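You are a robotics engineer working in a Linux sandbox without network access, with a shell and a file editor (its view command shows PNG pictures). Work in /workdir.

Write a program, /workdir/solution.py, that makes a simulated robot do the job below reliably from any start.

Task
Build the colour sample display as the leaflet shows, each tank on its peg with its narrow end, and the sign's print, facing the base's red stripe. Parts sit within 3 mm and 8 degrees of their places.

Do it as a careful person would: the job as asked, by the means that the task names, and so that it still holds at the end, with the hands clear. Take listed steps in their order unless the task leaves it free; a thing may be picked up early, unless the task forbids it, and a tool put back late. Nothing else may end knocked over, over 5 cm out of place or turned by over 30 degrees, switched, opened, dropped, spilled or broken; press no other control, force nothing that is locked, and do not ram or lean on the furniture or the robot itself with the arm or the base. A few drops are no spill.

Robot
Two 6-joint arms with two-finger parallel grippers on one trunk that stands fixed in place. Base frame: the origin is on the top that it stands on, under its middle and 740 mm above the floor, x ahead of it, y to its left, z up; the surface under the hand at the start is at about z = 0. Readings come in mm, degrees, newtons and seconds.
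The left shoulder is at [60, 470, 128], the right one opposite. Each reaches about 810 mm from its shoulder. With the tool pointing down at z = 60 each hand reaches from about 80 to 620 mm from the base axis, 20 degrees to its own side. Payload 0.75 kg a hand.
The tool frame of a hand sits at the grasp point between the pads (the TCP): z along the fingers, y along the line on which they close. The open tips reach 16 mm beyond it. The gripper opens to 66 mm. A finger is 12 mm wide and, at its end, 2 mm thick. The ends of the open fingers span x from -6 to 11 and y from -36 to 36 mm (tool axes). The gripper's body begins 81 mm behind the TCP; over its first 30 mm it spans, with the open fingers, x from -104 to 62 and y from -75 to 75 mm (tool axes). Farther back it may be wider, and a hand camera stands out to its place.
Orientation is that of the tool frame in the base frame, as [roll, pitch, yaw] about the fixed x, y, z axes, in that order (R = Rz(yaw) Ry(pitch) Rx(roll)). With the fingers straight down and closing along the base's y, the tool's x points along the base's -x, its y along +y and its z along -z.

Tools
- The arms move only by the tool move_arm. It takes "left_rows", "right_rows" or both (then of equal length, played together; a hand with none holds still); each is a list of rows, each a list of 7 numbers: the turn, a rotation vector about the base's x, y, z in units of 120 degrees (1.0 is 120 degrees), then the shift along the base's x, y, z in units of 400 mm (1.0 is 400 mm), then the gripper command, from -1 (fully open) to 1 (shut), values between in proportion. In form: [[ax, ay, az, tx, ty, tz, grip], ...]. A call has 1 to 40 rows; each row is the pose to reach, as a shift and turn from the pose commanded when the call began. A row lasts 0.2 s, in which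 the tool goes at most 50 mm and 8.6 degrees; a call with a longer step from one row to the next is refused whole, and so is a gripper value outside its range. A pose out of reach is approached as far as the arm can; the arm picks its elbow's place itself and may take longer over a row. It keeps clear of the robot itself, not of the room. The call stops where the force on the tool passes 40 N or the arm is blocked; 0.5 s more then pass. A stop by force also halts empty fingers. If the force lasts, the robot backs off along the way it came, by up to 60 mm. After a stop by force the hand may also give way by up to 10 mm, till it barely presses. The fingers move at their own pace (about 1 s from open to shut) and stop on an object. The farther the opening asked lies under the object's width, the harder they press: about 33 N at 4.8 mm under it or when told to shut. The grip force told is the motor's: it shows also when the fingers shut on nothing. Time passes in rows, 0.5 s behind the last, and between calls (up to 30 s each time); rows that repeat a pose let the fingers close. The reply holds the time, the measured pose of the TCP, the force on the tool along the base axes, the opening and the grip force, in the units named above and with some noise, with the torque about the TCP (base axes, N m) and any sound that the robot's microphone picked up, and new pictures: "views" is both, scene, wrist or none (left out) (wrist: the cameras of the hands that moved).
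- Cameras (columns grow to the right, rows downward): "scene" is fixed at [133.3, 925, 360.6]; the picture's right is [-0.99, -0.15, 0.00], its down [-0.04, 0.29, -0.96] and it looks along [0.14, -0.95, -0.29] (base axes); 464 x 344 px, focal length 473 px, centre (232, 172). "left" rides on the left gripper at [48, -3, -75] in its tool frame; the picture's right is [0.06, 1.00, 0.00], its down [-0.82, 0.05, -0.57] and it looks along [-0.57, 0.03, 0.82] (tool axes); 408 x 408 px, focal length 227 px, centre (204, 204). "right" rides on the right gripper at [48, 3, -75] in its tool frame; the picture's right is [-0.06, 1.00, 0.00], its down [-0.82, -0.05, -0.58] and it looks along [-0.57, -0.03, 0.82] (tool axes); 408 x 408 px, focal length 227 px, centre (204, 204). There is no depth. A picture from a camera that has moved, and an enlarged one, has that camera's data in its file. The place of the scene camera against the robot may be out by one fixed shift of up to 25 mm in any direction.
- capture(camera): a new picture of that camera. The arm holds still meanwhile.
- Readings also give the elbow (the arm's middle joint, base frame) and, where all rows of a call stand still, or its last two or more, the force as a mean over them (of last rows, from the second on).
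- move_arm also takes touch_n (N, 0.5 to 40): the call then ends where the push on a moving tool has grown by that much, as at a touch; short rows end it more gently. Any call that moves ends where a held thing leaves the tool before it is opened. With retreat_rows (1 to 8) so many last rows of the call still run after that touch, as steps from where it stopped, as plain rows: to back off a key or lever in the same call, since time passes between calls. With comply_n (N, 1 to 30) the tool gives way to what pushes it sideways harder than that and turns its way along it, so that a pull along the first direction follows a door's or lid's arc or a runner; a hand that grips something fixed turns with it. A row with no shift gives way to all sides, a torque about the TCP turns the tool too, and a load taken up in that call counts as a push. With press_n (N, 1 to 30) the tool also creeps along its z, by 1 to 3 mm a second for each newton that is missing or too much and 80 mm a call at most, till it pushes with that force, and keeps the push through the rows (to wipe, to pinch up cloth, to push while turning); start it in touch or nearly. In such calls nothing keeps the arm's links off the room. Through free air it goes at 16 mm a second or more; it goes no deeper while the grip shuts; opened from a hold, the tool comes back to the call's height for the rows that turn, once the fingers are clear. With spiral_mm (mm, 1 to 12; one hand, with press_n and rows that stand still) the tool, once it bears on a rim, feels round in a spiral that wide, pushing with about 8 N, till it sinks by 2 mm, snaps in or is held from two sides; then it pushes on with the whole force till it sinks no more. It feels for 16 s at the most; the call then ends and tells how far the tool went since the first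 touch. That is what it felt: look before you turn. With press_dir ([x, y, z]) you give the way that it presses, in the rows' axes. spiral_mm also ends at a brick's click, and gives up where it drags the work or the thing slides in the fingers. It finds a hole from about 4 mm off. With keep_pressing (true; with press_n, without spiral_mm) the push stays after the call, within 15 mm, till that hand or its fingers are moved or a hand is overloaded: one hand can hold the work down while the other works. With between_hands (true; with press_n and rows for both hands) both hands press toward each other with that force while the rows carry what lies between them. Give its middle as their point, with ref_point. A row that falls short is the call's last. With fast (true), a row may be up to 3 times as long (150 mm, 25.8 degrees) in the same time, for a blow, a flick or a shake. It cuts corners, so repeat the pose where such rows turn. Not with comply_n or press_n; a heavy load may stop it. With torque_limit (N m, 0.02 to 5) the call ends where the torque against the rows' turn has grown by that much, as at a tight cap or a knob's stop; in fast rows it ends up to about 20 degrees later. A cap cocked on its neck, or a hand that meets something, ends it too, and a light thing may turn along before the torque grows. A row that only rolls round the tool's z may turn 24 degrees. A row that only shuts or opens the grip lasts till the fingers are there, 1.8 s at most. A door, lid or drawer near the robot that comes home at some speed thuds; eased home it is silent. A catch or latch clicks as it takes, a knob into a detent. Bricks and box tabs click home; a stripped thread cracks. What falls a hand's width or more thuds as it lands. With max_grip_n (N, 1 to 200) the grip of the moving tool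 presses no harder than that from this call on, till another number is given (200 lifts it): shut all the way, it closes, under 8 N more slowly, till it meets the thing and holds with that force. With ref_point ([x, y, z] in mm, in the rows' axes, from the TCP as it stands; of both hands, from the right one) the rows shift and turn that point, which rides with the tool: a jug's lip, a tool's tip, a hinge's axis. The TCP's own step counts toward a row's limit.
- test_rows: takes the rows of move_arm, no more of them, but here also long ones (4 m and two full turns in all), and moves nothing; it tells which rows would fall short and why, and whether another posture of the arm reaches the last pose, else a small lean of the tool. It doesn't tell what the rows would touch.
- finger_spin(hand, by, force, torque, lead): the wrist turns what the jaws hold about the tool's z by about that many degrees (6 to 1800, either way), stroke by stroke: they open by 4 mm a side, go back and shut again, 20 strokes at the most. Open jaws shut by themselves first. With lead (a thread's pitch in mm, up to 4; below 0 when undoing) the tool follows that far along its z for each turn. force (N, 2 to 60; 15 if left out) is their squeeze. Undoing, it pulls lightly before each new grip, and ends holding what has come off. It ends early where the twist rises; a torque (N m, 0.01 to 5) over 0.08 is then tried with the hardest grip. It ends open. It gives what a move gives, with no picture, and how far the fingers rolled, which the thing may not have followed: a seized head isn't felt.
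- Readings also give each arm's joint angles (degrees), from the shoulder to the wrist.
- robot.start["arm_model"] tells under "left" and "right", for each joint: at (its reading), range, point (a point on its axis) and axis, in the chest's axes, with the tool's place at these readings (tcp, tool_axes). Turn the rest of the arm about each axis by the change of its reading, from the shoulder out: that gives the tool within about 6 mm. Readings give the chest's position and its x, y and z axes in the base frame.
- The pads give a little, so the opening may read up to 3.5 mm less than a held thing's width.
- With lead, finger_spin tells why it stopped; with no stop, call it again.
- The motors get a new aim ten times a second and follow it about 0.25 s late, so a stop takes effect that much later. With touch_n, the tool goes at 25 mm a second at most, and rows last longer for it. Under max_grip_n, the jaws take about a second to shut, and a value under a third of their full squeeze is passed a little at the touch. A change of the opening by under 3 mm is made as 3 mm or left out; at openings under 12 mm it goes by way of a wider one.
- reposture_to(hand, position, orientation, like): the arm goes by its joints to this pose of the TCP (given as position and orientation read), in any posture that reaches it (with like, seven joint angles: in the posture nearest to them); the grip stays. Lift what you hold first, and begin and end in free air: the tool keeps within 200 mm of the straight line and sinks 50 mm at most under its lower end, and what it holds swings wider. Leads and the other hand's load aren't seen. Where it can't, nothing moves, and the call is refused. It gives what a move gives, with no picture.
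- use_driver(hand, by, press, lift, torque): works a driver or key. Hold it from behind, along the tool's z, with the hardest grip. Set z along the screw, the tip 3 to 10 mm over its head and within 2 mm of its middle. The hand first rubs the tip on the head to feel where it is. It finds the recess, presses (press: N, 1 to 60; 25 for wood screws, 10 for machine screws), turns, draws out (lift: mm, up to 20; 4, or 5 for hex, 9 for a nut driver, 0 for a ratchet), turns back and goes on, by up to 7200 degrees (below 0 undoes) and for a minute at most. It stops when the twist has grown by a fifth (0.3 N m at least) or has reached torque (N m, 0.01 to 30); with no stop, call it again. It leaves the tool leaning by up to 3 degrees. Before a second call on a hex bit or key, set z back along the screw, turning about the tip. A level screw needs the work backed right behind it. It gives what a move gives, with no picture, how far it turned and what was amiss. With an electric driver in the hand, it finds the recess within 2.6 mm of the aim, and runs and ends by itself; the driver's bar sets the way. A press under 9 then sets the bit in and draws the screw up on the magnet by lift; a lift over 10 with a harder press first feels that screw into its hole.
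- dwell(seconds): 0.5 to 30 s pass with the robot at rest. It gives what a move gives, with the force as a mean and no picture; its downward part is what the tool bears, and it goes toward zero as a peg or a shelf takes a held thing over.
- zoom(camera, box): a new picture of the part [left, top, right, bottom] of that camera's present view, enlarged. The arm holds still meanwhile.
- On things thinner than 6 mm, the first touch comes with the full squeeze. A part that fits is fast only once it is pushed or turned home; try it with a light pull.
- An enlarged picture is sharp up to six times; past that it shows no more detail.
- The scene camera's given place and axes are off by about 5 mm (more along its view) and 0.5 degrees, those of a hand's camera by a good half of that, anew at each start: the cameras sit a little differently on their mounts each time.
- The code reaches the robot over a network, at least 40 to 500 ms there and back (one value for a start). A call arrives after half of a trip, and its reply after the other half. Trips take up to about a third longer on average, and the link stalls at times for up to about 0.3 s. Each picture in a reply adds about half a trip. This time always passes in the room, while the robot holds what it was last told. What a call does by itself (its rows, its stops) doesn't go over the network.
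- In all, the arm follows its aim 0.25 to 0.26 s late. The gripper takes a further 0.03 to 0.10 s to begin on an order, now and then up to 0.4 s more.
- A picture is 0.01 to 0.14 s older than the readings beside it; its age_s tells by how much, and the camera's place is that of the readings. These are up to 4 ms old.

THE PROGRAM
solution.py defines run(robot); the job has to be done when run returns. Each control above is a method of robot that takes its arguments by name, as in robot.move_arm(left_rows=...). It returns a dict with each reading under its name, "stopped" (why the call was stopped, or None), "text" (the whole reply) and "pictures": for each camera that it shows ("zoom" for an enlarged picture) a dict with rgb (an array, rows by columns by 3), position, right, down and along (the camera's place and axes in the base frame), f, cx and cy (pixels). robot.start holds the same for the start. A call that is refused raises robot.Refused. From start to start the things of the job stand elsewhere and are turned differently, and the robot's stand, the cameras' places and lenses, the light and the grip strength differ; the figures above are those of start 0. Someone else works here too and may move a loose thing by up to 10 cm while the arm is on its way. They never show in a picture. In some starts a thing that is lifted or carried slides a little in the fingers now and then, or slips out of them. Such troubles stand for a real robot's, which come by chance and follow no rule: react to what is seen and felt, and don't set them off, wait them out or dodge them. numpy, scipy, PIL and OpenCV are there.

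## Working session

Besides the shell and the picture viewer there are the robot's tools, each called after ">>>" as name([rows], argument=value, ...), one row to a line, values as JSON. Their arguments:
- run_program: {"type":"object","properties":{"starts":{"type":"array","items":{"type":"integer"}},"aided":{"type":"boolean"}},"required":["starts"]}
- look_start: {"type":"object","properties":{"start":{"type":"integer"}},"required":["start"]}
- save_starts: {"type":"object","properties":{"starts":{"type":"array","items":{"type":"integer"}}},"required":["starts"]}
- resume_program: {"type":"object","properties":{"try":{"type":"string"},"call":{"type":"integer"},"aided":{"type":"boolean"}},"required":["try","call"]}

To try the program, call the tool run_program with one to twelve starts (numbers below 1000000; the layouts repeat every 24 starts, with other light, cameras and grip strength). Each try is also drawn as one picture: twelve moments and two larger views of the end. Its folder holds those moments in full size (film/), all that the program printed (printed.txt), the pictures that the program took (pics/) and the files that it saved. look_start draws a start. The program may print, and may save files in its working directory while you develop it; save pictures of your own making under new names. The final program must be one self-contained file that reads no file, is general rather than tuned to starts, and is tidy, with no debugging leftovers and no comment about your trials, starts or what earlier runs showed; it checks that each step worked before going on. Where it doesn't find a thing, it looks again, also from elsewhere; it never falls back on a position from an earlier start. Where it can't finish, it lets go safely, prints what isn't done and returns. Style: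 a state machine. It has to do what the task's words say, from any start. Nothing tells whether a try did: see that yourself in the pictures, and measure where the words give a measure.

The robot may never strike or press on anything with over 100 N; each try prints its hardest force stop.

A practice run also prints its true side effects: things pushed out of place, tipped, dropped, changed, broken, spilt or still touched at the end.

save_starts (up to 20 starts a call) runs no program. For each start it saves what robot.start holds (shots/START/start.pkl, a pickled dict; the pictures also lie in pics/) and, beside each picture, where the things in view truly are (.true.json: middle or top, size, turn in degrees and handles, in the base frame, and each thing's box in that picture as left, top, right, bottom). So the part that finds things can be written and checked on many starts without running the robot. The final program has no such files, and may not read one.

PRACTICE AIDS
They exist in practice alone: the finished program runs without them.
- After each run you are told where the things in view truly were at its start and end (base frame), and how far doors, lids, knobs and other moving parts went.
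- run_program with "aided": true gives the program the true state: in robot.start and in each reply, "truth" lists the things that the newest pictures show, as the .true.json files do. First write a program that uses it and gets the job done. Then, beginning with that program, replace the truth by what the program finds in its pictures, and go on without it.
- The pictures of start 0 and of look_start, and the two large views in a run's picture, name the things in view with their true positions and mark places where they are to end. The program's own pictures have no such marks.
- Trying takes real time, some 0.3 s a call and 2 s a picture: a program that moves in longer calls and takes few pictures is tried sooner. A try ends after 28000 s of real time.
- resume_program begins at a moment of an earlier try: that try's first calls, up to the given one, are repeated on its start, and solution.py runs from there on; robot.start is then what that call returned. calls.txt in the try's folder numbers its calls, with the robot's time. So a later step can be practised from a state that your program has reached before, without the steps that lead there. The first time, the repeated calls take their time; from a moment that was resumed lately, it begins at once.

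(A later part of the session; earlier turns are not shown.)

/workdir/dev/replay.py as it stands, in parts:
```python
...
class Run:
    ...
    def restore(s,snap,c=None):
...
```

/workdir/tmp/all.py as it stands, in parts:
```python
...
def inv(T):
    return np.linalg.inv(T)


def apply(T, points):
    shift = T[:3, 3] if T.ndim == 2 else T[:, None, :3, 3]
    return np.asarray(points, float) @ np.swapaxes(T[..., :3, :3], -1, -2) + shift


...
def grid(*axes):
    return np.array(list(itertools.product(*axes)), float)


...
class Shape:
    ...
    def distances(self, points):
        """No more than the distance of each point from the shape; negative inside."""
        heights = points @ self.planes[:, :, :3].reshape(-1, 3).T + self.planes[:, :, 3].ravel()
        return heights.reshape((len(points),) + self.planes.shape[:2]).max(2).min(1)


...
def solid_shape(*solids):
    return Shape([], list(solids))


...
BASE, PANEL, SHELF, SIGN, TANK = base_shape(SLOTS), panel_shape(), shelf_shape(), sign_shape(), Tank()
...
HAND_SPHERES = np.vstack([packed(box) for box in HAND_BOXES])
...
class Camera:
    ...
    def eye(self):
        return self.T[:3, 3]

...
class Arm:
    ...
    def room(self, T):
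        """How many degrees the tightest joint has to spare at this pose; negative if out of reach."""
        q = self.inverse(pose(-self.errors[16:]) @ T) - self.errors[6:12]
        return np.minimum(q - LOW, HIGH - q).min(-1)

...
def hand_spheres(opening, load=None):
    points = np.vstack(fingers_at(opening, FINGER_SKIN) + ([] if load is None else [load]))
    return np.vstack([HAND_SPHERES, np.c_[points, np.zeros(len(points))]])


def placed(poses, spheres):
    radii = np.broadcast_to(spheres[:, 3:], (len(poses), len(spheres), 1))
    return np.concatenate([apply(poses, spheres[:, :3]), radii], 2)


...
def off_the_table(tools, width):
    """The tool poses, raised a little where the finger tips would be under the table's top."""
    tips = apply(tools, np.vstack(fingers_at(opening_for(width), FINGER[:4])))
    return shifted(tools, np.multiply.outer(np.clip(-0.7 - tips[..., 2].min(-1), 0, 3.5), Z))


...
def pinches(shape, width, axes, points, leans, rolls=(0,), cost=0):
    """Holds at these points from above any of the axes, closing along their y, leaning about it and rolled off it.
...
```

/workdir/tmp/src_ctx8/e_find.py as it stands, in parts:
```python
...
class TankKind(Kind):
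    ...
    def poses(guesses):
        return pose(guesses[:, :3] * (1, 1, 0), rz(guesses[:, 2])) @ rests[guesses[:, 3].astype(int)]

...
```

```bash
cd /workdir && cat src/d_arm.py
```

```text
# ----------------------------------------------------------------------------------------------
# The arms: kinematics, calibration, and moving soft joints precisely
# ----------------------------------------------------------------------------------------------
UPPER_ARM, FOREARM, HAND = np.array([59.55, 0, 300]), 300.0, 199.8
LOW, HIGH = np.array([-60, -42, 21, -100, 14, -171]), np.array([115, 72, 164, 100, 122, 171])
PARKED = np.array([14.0, -22, 100, 0, 102, 0])
SAG = np.array([0, 0.16, 0.10, 0.6, 0.2, 0.1])
TRAIL = np.array([0.31, 0.6, 0.45, 0.15, 0.16, 0.4])
FRICTION = np.array([0.25, 0.58, 0.33, 0.05, 0.08, 0.18])
MOST_SLACK, MOST_TURN = np.array([0.5, 2.0, 0.9, 0.6, 0.4, 0.4]), 0.7
TOUCH_FORCE, PRESS_FORCE = 2.0, 7.0
ERROR_SPREAD = np.r_[[0.35] * 3, [2.5] * 3, 1.2, 0.6, 0.6, 3.5, 2, 2, 0.06, 0.2, 0.3, 0.3, [3.5] * 3]
UNCALIBRATED_SLOP, MAX_OPENING = 25.0, 66.0
ROW_SHIFT, ROW_TURN, MAX_ROWS = 38.0, 8.0, 40


class Setback(Exception):
    """A step could not be made or did not work."""


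class DisplayMoved(Setback):
    """The display does not show where it stood."""


class RackMoved(Setback):
    """A part does not show where it stood in the rack."""


class BadHold(Setback):
    """The part can't be fitted as it is held."""


def camera_pose(picture):
    u, _, vt = np.linalg.svd(np.array([picture['right'], picture['down'], picture['along']], float).T)
    return pose(picture['position'], u @ vt)


def line(A, B, step=12.0):
    """Poses from A (left out) to B along a straight line."""
    x = difference(B, A)
    count = int(max(norm(x[3:]) / step, norm(x[:3]) / 5)) + 1
    return np.array([nudge(A, x * (k + 1) / count) for k in range(count)])


class Arm:
    """One arm. Joint vectors q are as the motors read them; poses are true ones, after calibration."""

    def __init__(self, robot, name):
        self.robot, self.name = robot, name
        self.side = 1 if name == 'right' else -1
        self.shoulder = np.array(robot.start['arm_model'][name]['point'][1]) + robot.start['chest position']
        self.errors, self.slop = np.zeros(len(ERROR_SPREAD)), UNCALIBRATED_SLOP
        self.read(robot.start)
        picture = robot.start['pictures'][name]
        self.nominal_mount = inv(self.forward(self.q)) @ camera_pose(picture)
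        self.f, self.pixels = picture['f'], len(picture['rgb'])
        self.aim, self.grip = self.resting_aim(self.q), -1.0
        self.other = self.wood = self.part = self.hold = self.grasp = self.way_out = None

    # Kinematics. These take one pose or joint vector, or an array of them.
    def frames(self, q):
        """The frames of the upper arm, the forearm and the tool."""
        q = np.asarray(q).T
        upper = pose(self.shoulder, rz(self.side * q[0]) @ ry(q[1]))
        fore = upper @ pose(UPPER_ARM, ry(q[2]))
        wrist = fore @ pose(FOREARM * Z, rz(self.side * q[3]) @ ry(q[4]) @ rz(self.side * q[5]))
        return upper, fore, wrist @ pose(HAND * Z)

    def forward(self, q):
        return self.frames(q)[2]

    def inverse(self, T):
        x, y, z = (T[..., :3, 3] - HAND * T[..., :3, 2] - self.shoulder).T
        upper, bend = norm(UPPER_ARM), np.arctan2(UPPER_ARM[0], UPPER_ARM[2])
        cosine = (x ** 2 + y ** 2 + z ** 2 - upper ** 2 - FOREARM ** 2) / (2 * upper * FOREARM)
        elbow, waist = np.arccos(np.clip(cosine, -1, 1)), np.arctan2(y, x)
        lift = np.arctan2(np.hypot(x, y), z) - np.arctan2(FOREARM * np.sin(elbow), upper + FOREARM * np.cos(elbow))
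        M = ry(-(lift + elbow) / RAD) @ rz(-waist / RAD) @ T[..., :3, :3]
        return np.degrees([self.side * waist, lift - bend, elbow + bend,
                           self.side * np.arctan2(M[..., 1, 2], M[..., 0, 2]), np.arccos(np.clip(M[..., 2, 2], -1, 1)),
                           self.side * np.arctan2(M[..., 2, 1], -M[..., 2, 0])]).T

    def loads(self, q):
        """Roughly the torque of the arm's own weight on each joint, in N m."""
        upper, fore, tool = self.frames(q)
        elbow, wrist = fore[..., :3, 3], tool[..., :3, 3] - HAND * tool[..., :3, 2]
        outward = np.cross(upper[..., :3, 1], Z)
        twist = 0.9 * np.cross(Z, tool[..., :3, :3] @ [-10, 0, 100])
        about_elbow = (1.35 * (wrist - elbow) * outward + twist * upper[..., :3, 1]).sum(-1)
        about_shoulder = about_elbow + 2.28 * ((elbow - self.shoulder) * outward).sum(-1)
        axes = self.side * fore[..., :3, 2], unit(np.cross(fore[..., :3, 2], tool[..., :3, 2]))
        return 9.81e-3 * np.array([0 * about_elbow, about_shoulder, about_elbow,
                                   *((twist * axis).sum(-1) for axis in axes), 0 * about_elbow]).T

    def resting_aim(self, q):
        return q - SAG * self.loads(q)

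    def true_joints(self, q, errors=None):
        """The errors: the camera's mount (6), the joints' offsets (6), their flex under load (4), a shift (3)."""
        errors = self.errors if errors is None else errors
        return q + errors[6:12] + np.r_[0, errors[12:16], 0] * (self.loads(q) - [0, 8, 4, 0, 0, 0])

    def true_frames(self, q, errors=None):
        errors = self.errors if errors is None else errors
        return [pose(errors[16:]) @ T for T in self.frames(self.true_joints(q, errors))]

    def tool_at(self, q):
        return self.true_frames(q)[2]

    def camera_at(self, q, errors=None):
        errors = self.errors if errors is None else errors
        return self.true_frames(q, errors)[2] @ nudge(self.nominal_mount, errors[:6])

    def joints_for(self, T):
        q = self.inverse(pose(-self.errors[16:]) @ T)
        return 2 * q - self.true_joints(q)

    def room(self, T):
        """How many degrees the tightest joint has to spare at this pose; negative if out of reach."""
        q = self.inverse(pose(-self.errors[16:]) @ T) - self.errors[6:12]
        return np.minimum(q - LOW, HIGH - q).min(-1)

    @property
    def tool(self):
        return self.tool_at(self.q)

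    @property
    def mount(self):
        return nudge(self.nominal_mount, self.errors[:6])

    def box_round(self, points):
        """The square of the camera's picture that holds the points, or None if that is nearly all of it."""
        local = apply(inv(self.camera_at(self.q)), points)
        uv = np.clip(local[:, :2] / np.maximum(local[:, 2:], 1) * self.f + self.pixels / 2, 0, self.pixels)
        half = int(max(np.ptp(uv, axis=0).max() / 2 + 8, self.pixels / 12))
        u, v = np.clip((uv.min(0) + uv.max(0)) / 2, half, self.pixels - half).astype(int).tolist()
        return [u - half, v - half, u + half, v + half] if half < 0.45 * self.pixels else None

    # The room that the arm takes up
    def bodies(self, q=None, opening=None):
        """Its links as (shape, pose), the fingers first."""
        *links, tool = self.true_frames(self.q if q is None else q)
        return hand_bodies(tool, self.opening if opening is None else opening) + [
            (shape, T) for (shape, _), T in zip(LINKS, links)]

    def covers(self, q, opening, other_q, other_opening):
        """The solids of the robot that may be in this arm's picture."""
        bodies = self.bodies(q, opening)
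        return [apply(T, solid) for shape, T in bodies[:2] + bodies[3:] + self.other.bodies(other_q, other_opening)
                for solid in shape.solids]

    def spheres(self, qs, opening, load=None):
        """For each joint vector, spheres (x, y, z, radius) over the arm and the points that its hand carries."""
        upper, fore, tool = self.true_frames(qs)
        sets = [(tool, hand_spheres(opening, load) + (0, 0, 0, self.slop)), (fore, LINKS[1][1]), (upper, ELBOW_SPHERES)]
        return np.concatenate([placed(T, spheres) for T, spheres in sets], 1)

    def own_gaps(self, qs, opening, load=None):
        """For each joint vector, the room between the hand with its load and the arm's own foot and upper arm."""
        upper, _, tool = self.frames(qs)
        x, y, z, radius = (placed(tool, GUARD_SPHERES) - (*self.shoulder[:2], 0, 0)).T
        foot = np.hypot(np.maximum(np.hypot(x, y) - GUARD_DRUM[0], 0), np.maximum(z - GUARD_DRUM[1], 0)) - radius
        spheres = placed(inv(upper) @ tool, hand_spheres(opening, load))
        return np.minimum(foot.min(0), gaps(spheres, [(LINKS[0][0], np.eye(4))]))

    # Moving
    def read(self, reply):
        R = Rotation.from_euler('xyz', reply[self.name + '_orientation'], degrees=True).as_matrix()
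        self.q = self.inverse(pose(reply[self.name + '_position'], R))
        self.opening, self.force = reply[self.name + '_opening'], np.array(reply[self.name + '_wrist_force'])

    def send(self, aims, **options):
        """One call through these joint aims."""
        steps = difference(self.forward(aims), self.forward(self.aim)) / ([120] * 3 + [400] * 3)
        rows = [[*map(float, step), self.grip] for step in steps]
        try:
            reply = self.robot.move_arm(**{self.name + '_rows': rows}, **options)
        except self.robot.Refused as refusal:
            raise Setback(str(refusal))
        self.aim = aims[-1]
        trouble = reply['stopped'] or next((reply[key] for key in reply if 'out of reach' in key), None)
        for arm in (self, self.other):
            arm.read(reply)
            if trouble:
                arm.aim = arm.resting_aim(arm.q)
        if trouble:
            raise Setback(trouble)

    def rows_through(self, aims, speed):
        """Aims along the same way, one row apart at this speed, easing in and out."""
        fine = np.vstack([np.linspace(a, b, int(abs(b - a).max() / 4) + 1, endpoint=False)
                          for a, b in zip(aims, aims[1:])] + [aims[-1:]])
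        poses = self.forward(fine)
        steps = difference(poses[1:], poses[:-1])
        cost = np.maximum(np.linalg.norm(steps[:, :3], axis=1) / ROW_TURN,
                          np.linalg.norm(steps[:, 3:], axis=1) / (ROW_SHIFT * speed))
        run = np.r_[0, np.cumsum(cost + 1e-6)]
        ends = np.cumsum(np.r_[0.5, np.ones(int(run[-1] + 0.15)), 0.35])
        return np.array([np.interp(ends / ends[-1] * run[-1], run, joint) for joint in fine.T]).T

    def follow(self, targets, speed=1.0):
        """Moves through joint targets in free air, allowing for sag and friction."""
        way = np.vstack([self.q, targets])
        heading = np.clip(np.diff(way, axis=0) / 0.3, -1, 1)
        rows = self.rows_through(np.vstack([self.aim, self.resting_aim(way[1:]) + TRAIL * heading]), speed)
        for first in range(0, len(rows), MAX_ROWS):
            self.send(rows[first:first + MAX_ROWS])
        rest = self.resting_aim(self.q)
        sliding = (abs(heading[-1]) == 1) & (abs(self.q - way[0]) > 1)
        self.aim = np.where(sliding, (self.aim + rest + TRAIL * heading[-1]) / 2, self.aim)
        self.aim = np.clip(self.aim, rest - 1.3 * TRAIL, rest + 1.3 * TRAIL)

    def go(self, T, speed=1.0):
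        """Moves the tool along a straight line."""
        way = line(self.tool, T)
        if self.room(way).min() < -3:
            raise Setback('out of reach')
        self.follow(self.joints_for(way), speed)

    def creep(self, T, keys, touching=False):
        """One small step that brings the key points (tool axes) to where T has them, sparing joints a reversal."""
        def measure(P):
            points = apply(P, keys) * (1, 1, 0.5) / np.sqrt(len(keys))
            return np.r_[points.ravel(), 0.8 / RAD * P[:3, :3].ravel()]

        if touching:
            turn = difference(T, self.tool)[:3]
            T = motion(np.r_[turn * min(MOST_TURN / norm(turn) - 1, 0), 0, 0, 0], apply(T, keys).mean(0)) @ T
        now = measure(self.tool)
        J = np.array([(measure(P) - now) / 0.01 for P in self.tool_at(self.q + 0.01 * np.eye(6))]).T
        slack, free = self.aim - self.resting_aim(self.q), np.ones(6, bool)
        for _ in range(3):
            step = np.linalg.solve(J.T @ J * np.outer(free, free) + 0.1 * np.eye(6), free * (J.T @ (measure(T) - now)))
            free &= (step * slack >= 0) | (abs(step) * np.linalg.norm(J, axis=0) > 0.4)
        step = step * free * min(1, 5 / (abs(step).max() + 1e-9))
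        step += np.sign(step) * np.maximum(FRICTION - slack * np.sign(step), 0)
        if touching:
            step += np.clip(slack, -MOST_SLACK, MOST_SLACK) - slack
        self.send(self.rows_through(np.array([self.aim, self.aim + step]), 0.25))
        if not touching:
            rest = self.resting_aim(self.q)
            self.aim = np.clip(self.aim, rest - 1.5 * FRICTION, rest + 1.5 * FRICTION)

    def misses(self, T, keys, up):
        """How far the key points are aside from where T has them, as vectors, and how far above."""
        errors = apply(self.tool, keys) - apply(T, keys)
        return errors - np.outer(errors @ up, up), (errors @ up).mean()

    def settle(self, T, keys, up, tolerance):
        """Creeps down onto T, against the direction up, or until it is borne. Returns how far off the keys end."""
        free = max(self.force @ up, 3)
        for steps_left in range(9, -1, -1):
            aside, above = self.misses(T, keys, up)
            aside = np.linalg.norm(aside, axis=1).max()
            there = aside < tolerance * (1 + 0.4 * (steps_left < 5)) and -2.5 < above < 1.5
            if there or not steps_left or self.force @ up > free + PRESS_FORCE:
                return max(aside, abs(above))
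            height = max(above - max(2, 0.55 * above), 0 if aside < 1.5 * tolerance else 1.2)
            self.creep(shifted(T, height * up), keys)

    def press(self, T, keys):
        """Creeps down to T until something bears the hand, giving way to what guides it from the side."""
        first, free, stalls = self.misses(T, keys, Z)[1], np.clip(self.force[2], 3, 7), 0
        for _ in range(16):
            aside, above = self.misses(T, keys, Z)
            if above < -1.5 or stalls == 2 or self.force[2] > free + PRESS_FORCE:
                break
            inside = first - above > 5
            given = inside * aside.mean(0) / max(norm(aside.mean(0)), 1)
            self.creep(shifted(T, given + max(above - (3.5 if inside else 2.2), -2.5) * Z), keys, touching=True)
            borne = above - self.misses(T, keys, Z)[1] < 0.6 and self.force[2] > free + TOUCH_FORCE
            stalls = stalls + 1 if borne else 0

    def relax(self):
        """Takes the push off whatever the hand bears on."""
        rest = self.resting_aim(self.q)
        self.send(self.rows_through(np.array([self.aim, np.clip(self.aim, rest - FRICTION, rest + FRICTION)]), 0.25))

    def set_opening(self, opening):
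        grip = float(np.clip(1 - 2 * opening / MAX_OPENING, -1, 1))
        if grip != self.grip:
            self.grip = grip
            self.send(self.aim[None])

    def grips(self, width):
        """Whether the shut fingers have something of that width between them."""
        return self.grip == 1 and abs(self.opening + 1 - width) < min(0.47 * width, 3.5)


def hand_bodies(tool, opening):
    mirror = np.diag([1.0, -1, 1])
    return [(ONE_FINGER, tool @ pose(side * opening / 2 * Y, R)) for side, R in ((-1, mirror), (1, np.eye(3)))] + [
        (HAND_BODY, tool)]


def hand_spheres(opening, load=None):
    points = np.vstack(fingers_at(opening, FINGER_SKIN) + ([] if load is None else [load]))
    return np.vstack([HAND_SPHERES, np.c_[points, np.zeros(len(points))]])


def placed(poses, spheres):
    radii = np.broadcast_to(spheres[:, 3:], (len(poses), len(spheres), 1))
    return np.concatenate([apply(poses, spheres[:, :3]), radii], 2)


def gaps(spheres, bodies, most=30.0):
    """For each set of spheres, the least distance to the bodies, up to most."""
    flat = spheres.reshape(-1, 4)
    least = np.full(len(flat), most)
    low, high = (flat[:, :3] + side * (flat[:, 3:] + most) for side in (-1, 1))
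    low, high = np.ascontiguousarray(low.T), np.ascontiguousarray(high.T)
    for shape, T in bodies:
        box = apply(T, shape.box)
        near = np.flatnonzero(((low < box.max(0)[:, None]) & (high > box.min(0)[:, None])).all(0))
        if len(near):
            distances = shape.distances(apply(inv(T), flat[near, :3])) - flat[near, 3]
            least[near] = np.minimum(least[near], distances)
    return least.reshape(spheres.shape[:2]).min(1)


def heights(spheres):
    return (spheres[..., 2] - spheres[..., 3]).min(1)
```

```bash
cd /workdir && cat src/f_cell.py src/j_gauge.py; cat dev/u1.py
```

```text
# ----------------------------------------------------------------------------------------------
# The work cell: what stands where, getting about in it, and looking at it
# ----------------------------------------------------------------------------------------------
MARGIN, FLOOR_MARGIN = 16.0, 45.0
UNSEEN_TABLE = solid_shape(grid((-60, 800), (-700, 900), (0, 110)), grid((580, 900), (260, 900), (0, 320)))
UNSEEN_LEAFLET = solid_shape(np.vstack([grid((460, 800), (-270, 320), [0]), grid((645, 800), (-270, 320), [270])]))
POSTER_ROLLS = grid((-165, 0), (930, 1500), (0, 320))
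WALLS = solid_shape(grid((0, 200), (-200, 2000), (0, 900)), grid((-2000, 200), (-200, 0), (0, 900)), POSTER_ROLLS)
CLUTTER = solid_shape(grid((150, 900), (0, 600), (0, 80)))
NEAREST_CORNER = np.array([735.0, -580, 0])


class Thing:
    """Something on the table. T is None while its pose is unknown; it was picked from source, and last known near."""

    def __init__(self, name, shape, colour, T=None):
        self.name, self.shape, self.colour, self.T = name, shape, colour, T
        self.kind, self.holder, self.place, self.seated = KINDS.get(shape), None, None, False
        self.source = self.near = None

    @property
    def body(self):
        return self.shape, self.T if self.holder is None else self.holder.tool @ inv(self.holder.grasp)

    def solids(self, colour=None):
        """Its solids; given a colour, only those that may show it."""
        shape, T = self.body
        if colour in (None, 'printed', *SHADES) and shape is not RACK or self.colour in ('printed', colour):
            return [apply(T, solid) for solid in shape.solids]
        return [apply(T, STRIPE)] * (shape is BASE and colour == 'red')


class Cell:
    """Both arms and what is known of the things."""

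    def __init__(self, robot):
        self.robot = robot
        self.arms = self.left, self.right = Arm(robot, 'left'), Arm(robot, 'right')
        self.left.other, self.right.other = self.right, self.left
        self.base, self.rack = Thing('base', BASE, 'black'), Thing('rack', RACK, 'wood')
        self.leaflet, self.sign = Thing('leaflet', LEAFLET, 'printed'), Thing('sign', SIGN, 'teal')
        self.panels = [Thing('side panel', PANEL, 'pale') for _ in range(2)]
        self.shelves = [Thing('shelf', SHELF, 'white') for _ in range(2)]
        self.tanks = [Thing(colour + ' tank', TANK, colour) for colour in UPPER_ROW + LOWER_ROW]
        self.parts = self.panels + self.shelves + self.tanks + [self.sign]
        places = ([(x, 9, 0) for x in SLOTS] + [(0, -36, 36), (0, 28, 74)]
                  + [(x, y, z) for y, z in ((28, 74), (-36, 36)) for x in PEGS] + [(0, 70, 76)])
        for part, place in zip(self.parts, places):
            part.place = pose(place)
        self.things = [self.base, self.rack, self.leaflet] + self.parts
        self.walls = Thing('walls', WALLS, 'printed', pose(NEAREST_CORNER))
        self.room = [Thing('fixtures', FIXTURES, 'printed', np.eye(4)), self.walls]
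        self.rng = np.random.default_rng(0)

    @property
    def racked(self):
        """The parts that have not been taken from the rack, with their poses in it."""
        return {part: P for part, P in zip(self.panels + [self.sign], IN_RACK) if part.source is None}

    def free_arms(self, point):
        """The arms that hold nothing, the nearest to the point first."""
        return sorted((arm for arm in self.arms if arm.part is None), key=lambda arm: norm(arm.shoulder - point))

    def move_display(self, T):
        self.base.T = T
        for part in self.parts:
            if part.seated:
                part.T = T @ part.place

    def bodies(self, *skip):
        return [thing.body for thing in self.things if thing.T is not None and thing not in skip]

    def known(self, *skip):
        """The room and the things that have been located."""
        things = self.room + [thing for thing in self.things if thing.T is not None and thing not in skip]
        if self.rack.T is not None:
            things.append(Thing('clutter', CLUTTER, 'printed', pose((self.rack.T[1, 3] + 92) * Y)))
        return things

    def obstacles(self, *skip):
        """All that is known, and whatever may be where nothing has been located yet."""
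        unseen = [UNSEEN_TABLE] * (self.rack.T is None) + [UNSEEN_LEAFLET] * (self.leaflet.T is None)
        return [thing.body for thing in self.known(*skip)] + [(shape, np.eye(4)) for shape in unseen]

    def landing(self, part):
        """Where a part that has left the fingers is to be looked for first: at its source, or else right below."""
        if norm((part.T - part.source)[:2, 3]) < 40:
            return part.source
        poses = shifted(part.T, -np.outer(np.arange(0, 500), Z))
        spheres = placed(poses, np.pad(part.shape.skin, ((0, 0), (0, 1))))
        return poses[(np.minimum(gaps(spheres, self.bodies(part)), heights(spheres)) < 0.5).argmax()]

    def clearance(self, arm, qs, alone=False):
        """For each joint vector, the room round the arm and its load. MARGIN is enough to travel."""
        load = None if arm.part is None else apply(inv(arm.grasp), arm.part.shape.skin)
        spheres = arm.spheres(qs, arm.opening, load)
        room = np.minimum(gaps(spheres, self.obstacles(arm.part)), heights(spheres) * MARGIN / FLOOR_MARGIN)
        room = np.minimum(room, arm.own_gaps(qs, arm.opening, load))
        return room if alone else np.minimum(room, gaps(spheres, arm.other.bodies(), 60.0) / 2)

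    # Getting about
    def passable(self, arm, a, b, ends):
        """Whether the straight way between two joint vectors is clear. Next to the route's ends, less room will do."""
        qs = np.linspace(a, b, int((abs(b - a) * LEVERS).sum() / 18) + 2)
        corners = apply(arm.forward(qs), HAND_REACH)
        need = MARGIN
        for q, room in ends:
            away = np.linalg.norm(corners - apply(arm.forward(q), HAND_REACH), axis=2).max(1)
            need = np.minimum(need, room - 1.5 + 0.15 * np.maximum(away - 30, 0))
        return all((self.clearance(arm, qs[k::4]) >= need[k::4]).all() for k in (2, 0, 1, 3) if k < len(qs))

    def vias(self, arm, start, goal):
        """Joint vectors worth passing through: first those that lead up and away from the ends, then any."""
        def hoisted(q, angle):
            return q + angle * np.array([0, -1, 0, 0, 1, 0])

        yield goal
        for step in (1, 2, 3.5, 6):
            for q in (start, goal):
                tool = arm.tool_at(q)
                yield hoisted(q, 5 * step)
                yield from (arm.joints_for(T) for T in (shifted(tool, 35 * step * Z), tool @ pose(-35 * step * Z)))
                around = arm.joints_for(shifted(tool, 25 * step * unit(self.rng.standard_normal((24, 3)))))
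                yield around[self.clearance(arm, around).argmax()]
            yield hoisted((start + goal) / 2, 7 * step)
        for _ in range(150):
            shares = np.clip(self.rng.normal(self.rng.random(), 0.4, 6), 0, 1)
            yield hoisted(start + (goal - start) * shares + self.rng.normal(0, 12, 6), self.rng.uniform(0, 35))

    def route(self, arm, goal):
        """Joint vectors that lead to the goal through free air, or None. Ways are grown from both ends."""
        def extended(ways, q):
            nearest = sorted(ways, key=lambda way: effort(way[-1] - q))[:2]
            return next((way + [q] for way in nearest if self.passable(arm, way[-1], q, ends)), None)

        ends = list(zip((arm.q, goal), self.clearance(arm, np.array([arm.q, goal]))))
        trees = [[arm.q]], [[goal]]
        for q in self.vias(arm, arm.q, goal):
            out, back = (extended(ways, q if q is goal else np.clip(q, LOW + 2, HIGH - 2)) for ways in trees)
            if out and back:
                way, route = out + back[-2::-1], []
                while len(way) > 1:
                    k = next(k for k in range(len(way) - 1, 0, -1) if k == 1 or self.passable(arm, way[0], way[k], ends))
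                    way = way[k:]
                    route.append(way[0])
                return route
            for ways, way in zip(trees, (out, back)):
                if way and q is not goal:
                    ways.append(way)
        return None

    def travel(self, arm, goal):
        """Takes the arm to a joint vector, after parking the other arm if that is in the way. False if it can't."""
        if abs(goal - arm.q).max() < 1:
            return True
        crowded = gaps(arm.spheres(goal[None], MAX_OPENING), arm.other.bodies(), 60.0)[0] < 2 * MARGIN
        way = None if crowded and arm.other.part is None else self.route(arm, goal)
        if way is None and arm.other.part is None and abs(arm.other.q - PARKED).max() > 5:
            for q in self.route(arm.other, PARKED) or []:
                arm.other.follow(q[None])
            way = self.route(arm, goal)
        for q in way or []:
            arm.follow(q[None])
        return way is not None

    # Looking
    def look(self, arm, points=None):
        """A view from the arm's camera, enlarged round the points if any are given."""
        box = None if points is None else arm.box_round(points)
        if box is None:
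            picture = self.robot.capture(camera=arm.name)['pictures'][arm.name]
        else:
            picture = self.robot.zoom(camera=arm.name, box=box)['pictures']['zoom']
        return View(arm, picture)

    def viewpoints(self, arm, targets, distances, count):
        """Free joint vectors from which the camera has one of the target points before it, at such a distance."""
        size = 3000
        yaw, lean, roll = (self.rng.uniform(*limits, size) for limits in ((-180, 180), (-40, 65), (-35, 35)))
        R = upright(yaw, lean, roll)
        sight = R @ unit(np.array([-0.15, 0, 1]))
        eyes = self.rng.choice(targets, size) - sight * self.rng.uniform(*distances, (size, 1))
        tools = pose(eyes - R @ arm.mount[:3, 3], R)
        tools = tools[arm.room(tools) > 7][:3 * count]
        if not len(tools):
            return []
        qs = arm.joints_for(tools)
        qs = qs[np.argsort(effort(qs - arm.q) * self.rng.random(len(qs)))][:2 * count]
        return qs[self.clearance(arm, qs, alone=arm.other.part is None) >= MARGIN][:count]

    def go_to_best(self, arm, qs, worth):
        """Goes to the viewpoint whose camera is worth most, given the way there. False if none can be reached."""
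        values = np.array([worth(Camera(arm, q)) / (1 + effort(q - arm.q) / 25) for q in qs])
        return any(values[k] > 0 and self.travel(arm, qs[k]) for k in np.argsort(-values)[:4])

    def look_from_best(self, arm, qs, worth, points=None):
        return self.look(arm, points) if self.go_to_best(arm, qs, worth) else None


def effort(turns):
    """Roughly the seconds that such turns of the joints take."""
    return np.linalg.norm(turns * [1.2, 1.3, 1.1, 1, 1, 1], axis=-1) / 40


LEVERS = np.array([9.0, 10, 7, 4, 4, 2.5])
HAND_REACH = np.array([(-120, 0, 60), (120, 0, 60), (0, 78, -90), (0, -78, -90)])


# ----------------------------------------------------------------------------------------------
# Gauging a part against the display. Turns and shifts are given as (degrees, mm).
# ----------------------------------------------------------------------------------------------
PLAY = {BASE: (0, 0), PANEL: ((0.15, 1, 0.5), (0.5, 0.5, 0.2)), SHELF: ((0.5, 0.1, 0.25), (0.6, 0.6, 0.2))}
DRIFT, CAMERA_PLAY = ((0.02, 0.02, 0.2), (0.7, 0.7, 0.05)), (0.2, 1.0)


class Gauging:
    """The part's fit and its place as one camera sees them, and how far the part's key points are from theirs.

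    Tabs and pegs centre a part that is down on them, and the frame sways with the hand. Only the sign can be down
    and yet adrift along its slots.
    """

    def __init__(self, part, fit, place):
        keys = FITTINGS[part.shape].keys
        offsets = apply(inv(place) @ fit.T, keys) - keys
        self.fit, self.T, self.place = fit, fit.T, place
        self.lowest, self.height = np.sort(offsets[:, 2])
        self.aside, self.turn = np.linalg.norm(offsets[:, :2], axis=1).max(), norm(difference(fit.T, place)[:3])
        self.adrift = abs(offsets[0, 0]) * (part.shape is SIGN)

    def home(self, allowance=0.0):
        return self.height < 2.8 + allowance and self.adrift < 1.2 + allowance and self.aside < 7 and self.turn < 7


class Gauge:
    def __init__(self, cell):
        self.cell = cell

    def frame(self, part):
        """The base, panels and shelves that stand round the part: the things, and their bodies."""
        cell = self.cell
        things = [thing for thing in cell.panels + cell.shelves if thing.seated and thing is not part]
        slots = [x for x in SLOTS if all(thing.place[0, 3] != x for thing in things)]
        return [cell.base] + things, [(base_shape(slots), cell.base.T)] + [thing.body for thing in things]

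    def post_observer(self, arm, part, place, worker):
        """Takes a free arm to where its camera best shows the part at its place. False if there is no such spot."""
        def worth(camera):
            way = unit(camera.eye - keys.mean(0))
            errors = [pose_error(camera, shape, T, others + [(part.shape, above)] + frame, keys, across)
                      for shape, T in [(part.shape, above)] + bearers]
            beside_own = norm(np.cross(way, unit(own_eye - keys.mean(0)))) if part.shape is TANK else 1
            return np.clip(2 * way[2], 0.05, 1) ** 3 * beside_own / (0.3 + norm(errors)) ** 2

        cell, fitting = self.cell, FITTINGS[part.shape]
        things, frame = self.frame(part)
        above, others = shifted(place, (fitting.depth + 10) * Z), cell.bodies(part, *things)
        own_eye = arm.other.camera_at(worker[-1])[:3, 3]
        keys, across = apply(above, fitting.keys), np.diag(fitting.weights) @ place[:3, :3].T
        bearers = [frame[k] for k in set(nearest_bodies(apply(place, fitting.keys), frame))]
        arm.set_opening(MAX_OPENING)
        qs = cell.viewpoints(arm, keys.mean(0)[None], (230, 430), 120)
        for q in worker if len(qs) else []:
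            qs = qs[gaps(arm.spheres(qs, MAX_OPENING), arm.other.bodies(q), 60.0) > 2 * MARGIN]
        return cell.go_to_best(arm, qs[:60], worth)

    def look(self, part, arms):
        """These arms' views of the part and of what stands round it."""
        cell, (shape, T) = self.cell, part.body
        nearby = np.vstack([apply(P, body.skin) for body, P in self.frame(part)[1]])
        nearby = nearby[np.linalg.norm(nearby - apply(T, shape.middle), axis=1) < (110 if shape is TANK else 220)]
        return [cell.look(arm, np.vstack([round_about(part, 8), nearby])) for arm in arms]

    def gauge(self, part, place, views, spread):
        """Fits the part and the display together, and follows the display if it has shifted a little.

        What may be off: the part by its spread, the display, each piece of it, and each camera. A part that is held
        goes with the first view's camera.
        """
        def pieces(part_pose):
            return [(view, *body, [(shape, part_pose), *frame[:k], *frame[k + 1:], *others], drift + plays[k] - camera)
                    for view, camera in zip(views, cameras) for k, body in enumerate(frame)]

        cell, (shape, T) = self.cell, part.body
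        (things, frame), base, centre = self.frame(part), cell.base.T, T[:3, 3]
        others, origin = cell.bodies(part, *things), pose(centre)
        spreads = ([spread, play(origin, *DRIFT, base)] + [play(origin, *PLAY[thing.shape], thing.T) for thing in things]
                   + [play(origin, *CAMERA_PLAY, view.T) for view in views])
        (own, drift), plays, cameras = np.split(np.eye(len(spreads)), [2, 2 + len(things)])
        carrier = drift if part.holder is None else cameras[0]

        x, whole = np.zeros((len(spreads), 6)), Group([(body, inv(base) @ P) for body, P in frame])
        for view, camera in zip(views, cameras):
            fit = locate([view], whole, base, play(base, 0.3, 1.8, origin), [(shape, T)] + others, 0.7)
            if fit.quality < 0.4 and fit.score < -30:
                raise DisplayMoved('the display is not where it was')
            x -= np.outer(camera, difference(fit.T @ inv(base) @ origin, origin))
        x = relate(pieces(T), spreads, x, centre, (3, 2))[0]

        carried = motion(carrier @ x, centre) @ T
        fit = locate_widely([view.moved(motion(camera @ x, centre)) for view, camera in zip(views, cameras)],
                            shape, carried, spread, frame + others)
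        x[0] = difference(fit.T, carried)
        spreads[0] = spread * max(0.5, np.sqrt(x[0] @ information_of(spread) @ x[0]) / 2)
        sightings = [(view, shape, T, frame + others, own + carrier - camera) for view, camera in zip(views, cameras)]
        x, covariance, agreements = relate(sightings + pieces(fit.T), spreads, x, centre, (3, 2, 2))

        keys = apply(place, FITTINGS[shape].keys)
        ends = np.array([apply(motion((drift + plays[k] - cameras[0]) @ x, centre), key)
                         for key, k in zip(keys, nearest_bodies(keys, frame))])
        yaw = np.cross(unit(keys[1] - keys[0]), unit(ends[1] - ends[0]))[2] / RAD
        cell.move_display(motion(drift @ x, centre) @ base)
        fit = Fit(motion((own + carrier - cameras[0]) @ x, centre) @ T, covariance[:6, :6],
                  np.concatenate(agreements[:len(views)]))
        return Gauging(part, fit, motion(np.r_[yaw * Z, (ends - keys).mean(0)], keys.mean(0)) @ place)

    def confirm(self, part, arms):
        """Whether these arms' cameras show a part that no hand holds at home. Its pose is brought up to date."""
        def gauged(turn, shift):
            part.T = place = self.cell.base.T @ part.place
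            return self.gauge(part, place, views, play(place, turn, shift, place))

        part.T, part.seated = self.cell.base.T @ part.place, False
        views = self.look(part, arms)
        seen = gauged((1, 1, 2), (1.5, 1, 0.5))
        if seen.fit.quality < 0.6 or not seen.home(0.8):
            free = gauged(4, 3)
            seen = free if free.fit.quality > seen.fit.quality + 0.1 or not seen.home(0.8) else seen
        part.seated = seen.fit.quality > 0.45 and seen.home(0.8)
        part.T = self.cell.base.T @ part.place if part.seated else seen.T
        return part.seated


def nearest_bodies(points, bodies):
    return np.argmin([shape.distances(apply(inv(T), points)) for shape, T in bodies], 0)


def locate_widely(views, shape, T, spread, others=()):
    """The shape's fit within the spread, or beyond it if the fit there is clearly better."""
    fit = locate(views, shape, T, spread, others, 0.72)
    if fit.quality < 0.7 or fit.weakest < 0.3:
        wider = locate(views, shape, T, 3 * spread, others, 0.9)
        if wider.quality + 0.1 * wider.weakest > fit.quality + 0.1 * fit.weakest + 0.08:
            return wider
    return fit
from replay import *
R=Run(sys.argv[1]);n=int(sys.argv[2]);st=[s for s in R.states if s[1]=='make_plan' and s[2]==n][-1]
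c=R.restore(st[3]);part=R.part;sc=Scout(c);sc.plain=R.plain;pl=Planner(c,sc)
H=FITTINGS[part.shape].holds[0];print(c.sign.T[:3,3],c.base.T[:3,3],c.leaflet.T[:3,3])
for arm in c.arms:
  tools=off_the_table(part.T@H.poses,H.width);ups=way_in(tools)
  for k in range(len(tools)):
    if arm.room(tools[k])<0: continue
    stages=np.array([shifted(tools[k],h*ups[k]) for h in (5,22,46,HOVER)]);qs=arm.joints_for(stages);sp=arm.spheres(qs,66)
    g={t.name:gaps(sp,[t.body]).min() for t in c.known(part)}
    w=min(g,key=g.get)
    print(arm.name,apply(H.poses[k],PAD).round(),f'{180-tilt_of(H.poses[k]):.0f} {H.poses[k][0,0]:.1f} room {arm.room(stages).min():.0f} {w} {g[w]:.1f} h {3*heights(sp).min():.1f} {heights(sp[:,:len(HAND_SPHERES)]).min()-11:.0f}')
```

```bash
cd /workdir/dev && python3 u1.py 21_112 147; ls ../runs/021_start112; tail -30 ../runs/021_start112/trace.txt
```

```text
[340.03 321.88   4.06] [280.16  -1.49  19.96] [577.06 -16.21   0.53]
left [ 0.  0. -4.] 0 1.0 room 36 sign -2.4 h 10.1 62
left [-25.   0.  -4.] 0 1.0 room 38 sign -2.5 h 9.4 62
left [25.  0. -4.] 0 1.0 room 33 sign -2.3 h 10.8 62
left [ 0.  0. -3.] 15 1.0 room 15 sign -5.0 h 10.4 60
left [ 0.  0. -3.] 15 -1.0 room 3 sign -6.9 h 10.4 58
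left [ 0.  0. -3.] 15 1.0 room 43 sign -7.1 h 10.1 57
left [-25.   0.  -3.] 15 -1.0 room 2 sign -6.9 h 9.7 58
left [25.  0. -3.] 15 -1.0 room 5 sign -6.8 h 11.1 58
left [-25.   0.  -3.] 15 1.0 room 39 sign -4.0 h 9.4 57
left [-25.   0.  -3.] 15 1.0 room 17 sign -5.0 h 9.7 60
left [25.  0. -3.] 15 1.0 room 45 sign -7.0 h 10.8 58
left [25.  0. -3.] 15 1.0 room 13 sign -4.9 h 11.1 60
left [50.  0. -4.] 0 1.0 room 31 sign -2.3 h 11.5 63
left [-50.   0.  -4.] 0 1.0 room 41 sign -2.5 h 8.7 62
left [ 0.  0. -2.] 30 0.9 room 25 sign -8.3 h 10.2 38
left [-25.   0.  -2.] 30 0.9 room 21 walls -3.5 h 9.5 38
left [25.  0. -2.] 30 0.9 room 28 sign -12.0 h 10.9 39
left [50.  0. -3.] 15 -1.0 room 7 sign -6.7 h 11.7 58
left [-50.   0.  -3.] 15 1.0 room 35 walls -7.2 h 8.7 57
left [-50.   0.  -3.] 15 1.0 room 20 sign -5.1 h 9.0 59
left [50.  0. -3.] 15 1.0 room 11 sign -4.8 h 11.7 60
left [50.  0. -3.] 15 1.0 room 48 sign -6.9 h 11.5 58
left [-50.   0.  -3.] 15 -1.0 room 1 sign -7.0 h 9.0 58
left [-25.   0.  -2.] 45 0.7 room 2 walls -19.3 h 9.5 -0
left [-25.   0.  -2.] 45 -0.7 room -4 walls -35.6 h 8.6 27
left [50.  0. -2.] 30 0.9 room 31 sign -11.9 h 11.5 39
left [-50.   0.  -2.] 30 0.9 room 17 walls -19.3 h 8.8 38
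left [-75.   0.  -4.] 0 1.0 room 41 walls -2.0 h 8.0 61
left [75.  0. -4.] 0 1.0 room 29 sign -2.3 h 11.9 63
left [-50.   0.  -2.] 45 -0.7 room -14 walls -52.2 h 7.9 27
left [-50.   0.  -2.] 45 0.7 room -5 walls -44.0 h 8.8 -1
left [-75.   0.  -3.] 15 -1.0 room 0 sign -7.1 h 8.3 57
left [75.  0. -3.] 15 1.0 room 48 sign -6.9 h 11.9 58
left [75.  0. -3.] 15 -1.0 room 8 sign -6.8 h 11.9 59
left [75.  0. -3.] 15 1.0 room 9 sign -4.9 h 11.9 60
left [-75.   0.  -3.] 15 1.0 room 22 sign -5.2 h 8.3 59
left [-75.   0.  -3.] 15 1.0 room 31 walls -31.8 h 8.1 57
left [-75.   0.  -2.] 30 -0.9 room 1 walls -19.8 h 8.0 49
left [-75.   0.  -2.] 30 0.9 room 11 walls -25.1 h 8.1 38
left [75.  0. -2.] 30 0.9 room 34 sign -15.4 h 11.9 39
calls.txt
crc.json
film
film.png
log.pkl
pics
printed.txt
solution.py
trace.txt
[147 249s]  recognise shelf True [425.8 237.1  16.1] y-178.9 t20.8 d [-1.4  0.3 -0.1  0.4  0.5  1. ] q [0.91] 0.1s
[147 249s]  plan None 0.4s
[147 249s] !!! SETBACK there is no way to take it to its place openings [66.0, 66.0]
[147 249s] == find_part shelf
[149 252s]  recognise shelf True [425.7 237.2  16.3] y-178.8 t21.4 d [-0.6 -0.2  0.1 -0.1  0.1  0.3] q [0.94, 0.98] 0.2s
[149 252s]  plan None 0.4s
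[149 252s] !!! SETBACK there is no way to take it to its place openings [66.0, 66.0]
[149 252s] == find_part shelf
[151 256s]  recognise shelf True [426.  237.6  15.8] y-178.8 t20.9 d [ 0.4  0.1 -0.   0.3  0.4 -0.5] q [0.93, 0.98] 0.2s
[151 256s]  plan None 0.4s
[151 256s] !!! SETBACK there is no way to take it to its place openings [66.0, 66.0]
[151 256s] == find_part shelf
[153 260s]  recognise shelf True [425.7 237.2  16.5] y-178.9 t22.1 d [-1.2 -0.1 -0.  -0.3 -0.4  0.6] q [0.95, 0.98] 0.2s
[153 260s]  plan None 0.4s
[153 260s] !!! SETBACK there is no way to take it to its place openings [66.0, 66.0]
[153 260s] == find_part shelf
[155 263s]  recognise shelf True [425.8 237.2  16.3] y-178.8 t21.5 d [ 0.6 -0.   0.   0.2  0.1 -0.1] q [0.95, 0.98] 0.2s
[155 263s]  plan None 0.4s
[155 263s] !!! SETBACK there is no way to take it to its place openings [66.0, 66.0]
[155 263s] == find_part shelf
[157 267s]  recognise shelf True [425.5 236.7  16.5] y-178.8 t21.4 d [ 0.1 -0.1  0.  -0.3 -0.5  0.2] q [0.97, 0.98] 0.2s
[157 267s]  plan None 0.4s
[157 267s] !!! SETBACK there is no way to take it to its place openings [66.0, 66.0]
[157 267s] == find_part shelf
[159 270s]  recognise shelf True [425.9 237.4  16.6] y-178.9 t21.4 d [ 0.  -0.1 -0.1  0.4  0.6  0.1] q [0.96, 0.98] 0.2s
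[159 270s]  plan None 0.4s
[159 270s] !!! SETBACK there is no way to take it to its place openings [66.0, 66.0]
[159 270s] == put_aside shelf
[159 270s] == finish shelf
[161 280s] END 2 cpu 67
```

View /workdir/runs/021_start112/film.png

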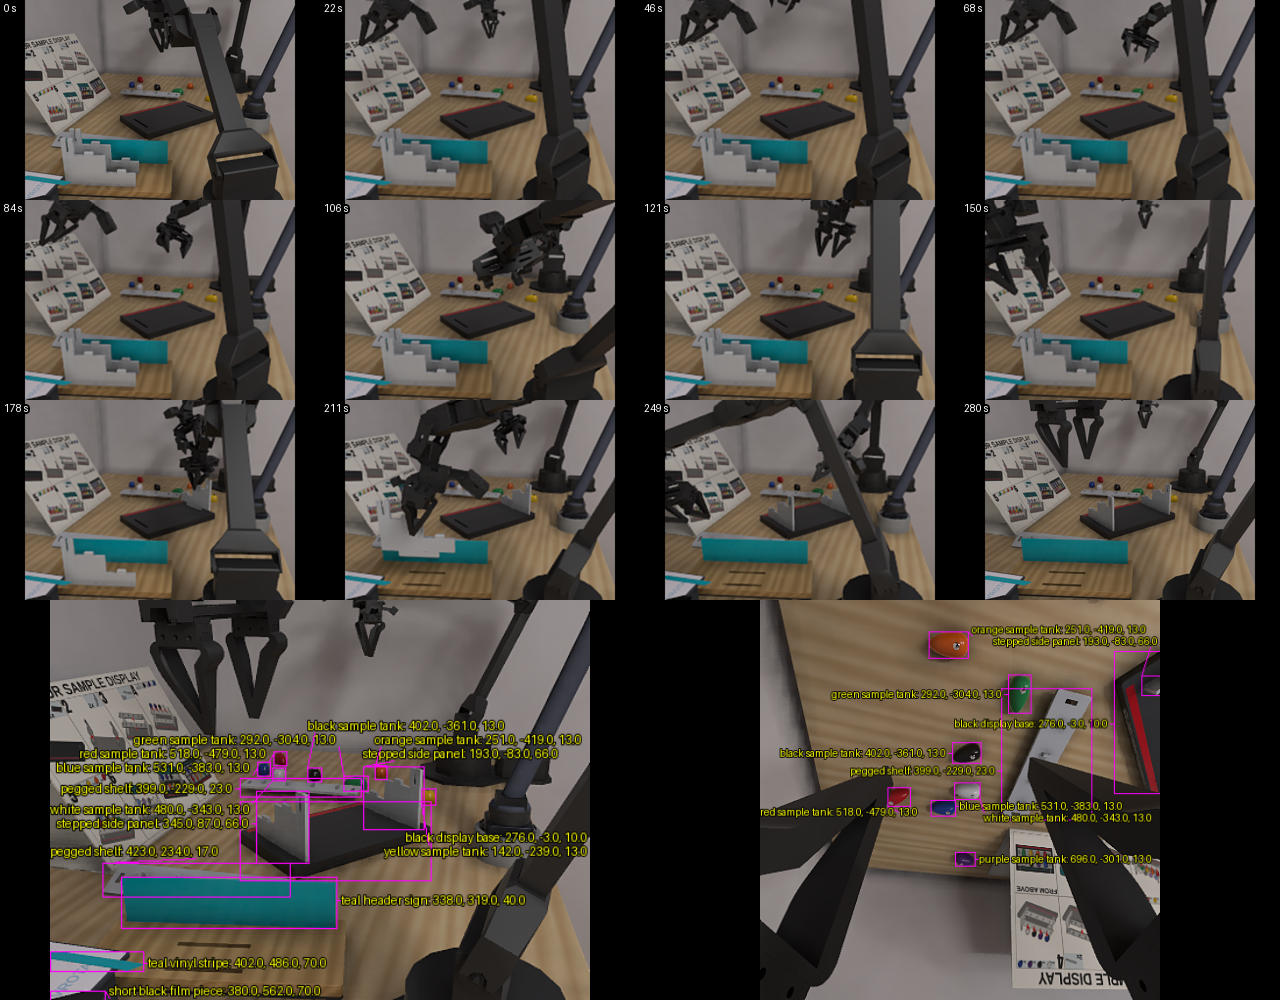

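```bash
cd /workdir/dev && cat > u2.py <<'E'
from replay import *
R=Run(sys.argv[1]);n=int(sys.argv[2]);st=[s for s in R.states if s[1]=='make_plan' and s[2]==n][-1]
c=R.restore(st[3]);part=R.part
arm=c.left
for roll in (0,3,4,5,6,-3,-5):
  H=pinches(SHELF,56,[np.eye(3)],grid([0],[0],[-4.5]),[0],(roll,))
  for k in range(len(H.poses)):
    tool=off_the_table(part.T@H.poses[k],56)
    if arm.room(tool)<5: continue
    hs=hand_spheres(66); sp=placed(tool[None],hs)[0]
    d=SIGN.distances(apply(inv(c.sign.T),sp[:,:3]))-sp[:,3]
    i=d.argmin()
    body=solid_shape(grid((-104,62),(-75,75),(-111,-81)))
    dd=body.distances(apply(inv(tool)@c.sign.T,SIGN.skin)).min()
    f=d[len(HAND_SPHERES):].min()
    print(roll,k,hs[i].round(1),d[i].round(1),'true box',dd.round(1),'fingers',f.round(1))
print(HAND_SPHERES.round(1))
E
python3 u2.py 21_112 147
```

```text
0 1 [ -6.6  64.6 -91.   19.2] -7.1 true box -0.6 fingers 9.2
3 1 [ -6.6  64.6 -91.   19.2] -3.1 true box 2.6 fingers 11.5
4 1 [ -6.6  64.6 -91.   19.2] -1.7 true box 3.8 fingers 12.3
5 1 [ -6.6  64.6 -91.   19.2] 0.5 true box 5.8 fingers 13.1
6 1 [ -6.6  64.6 -91.   19.2] 2.6 true box 7.8 fingers 13.9
-3 1 [ -6.6  64.6 -91.   19.2] -10.6 true box -3.7 fingers 5.9
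-5 1 [ -6.6  64.6 -91.   19.2] -13.0 true box -5.5 fingers 3.9
[[  -6.6  -64.6  -91.    19.2]
 [  -6.6  -46.1  -91.    19.2]
 [  -6.6  -27.7  -91.    19.2]
 [  -6.6   -9.2  -91.    19.2]
 [  -6.6    9.2  -91.    19.2]
 [  -6.6   27.7  -91.    19.2]
 [  -6.6   46.1  -91.    19.2]
 [  -6.6   64.6  -91.    19.2]
 [   6.6  -64.6  -91.    19.2]
 [   6.6  -46.1  -91.    19.2]
 [   6.6  -27.7  -91.    19.2]
 [   6.6   -9.2  -91.    19.2]
 [   6.6    9.2  -91.    19.2]
 [   6.6   27.7  -91.    19.2]
 [   6.6   46.1  -91.    19.2]
 [   6.6   64.6  -91.    19.2]
 [  28.8    0.   -81.5   12.6]
 [  40.     0.   -81.5   12.6]
 [  51.2    0.   -81.5   12.6]
 [ -97.     0.  -120.    30. ]
 [ -77.     0.  -120.    30. ]
 [ -57.     0.  -120.    30. ]
 [  -3.     0.  -208.1   38.4]
 [  -3.     0.  -171.    38.4]
 [  -3.     0.  -133.9   38.4]]
```

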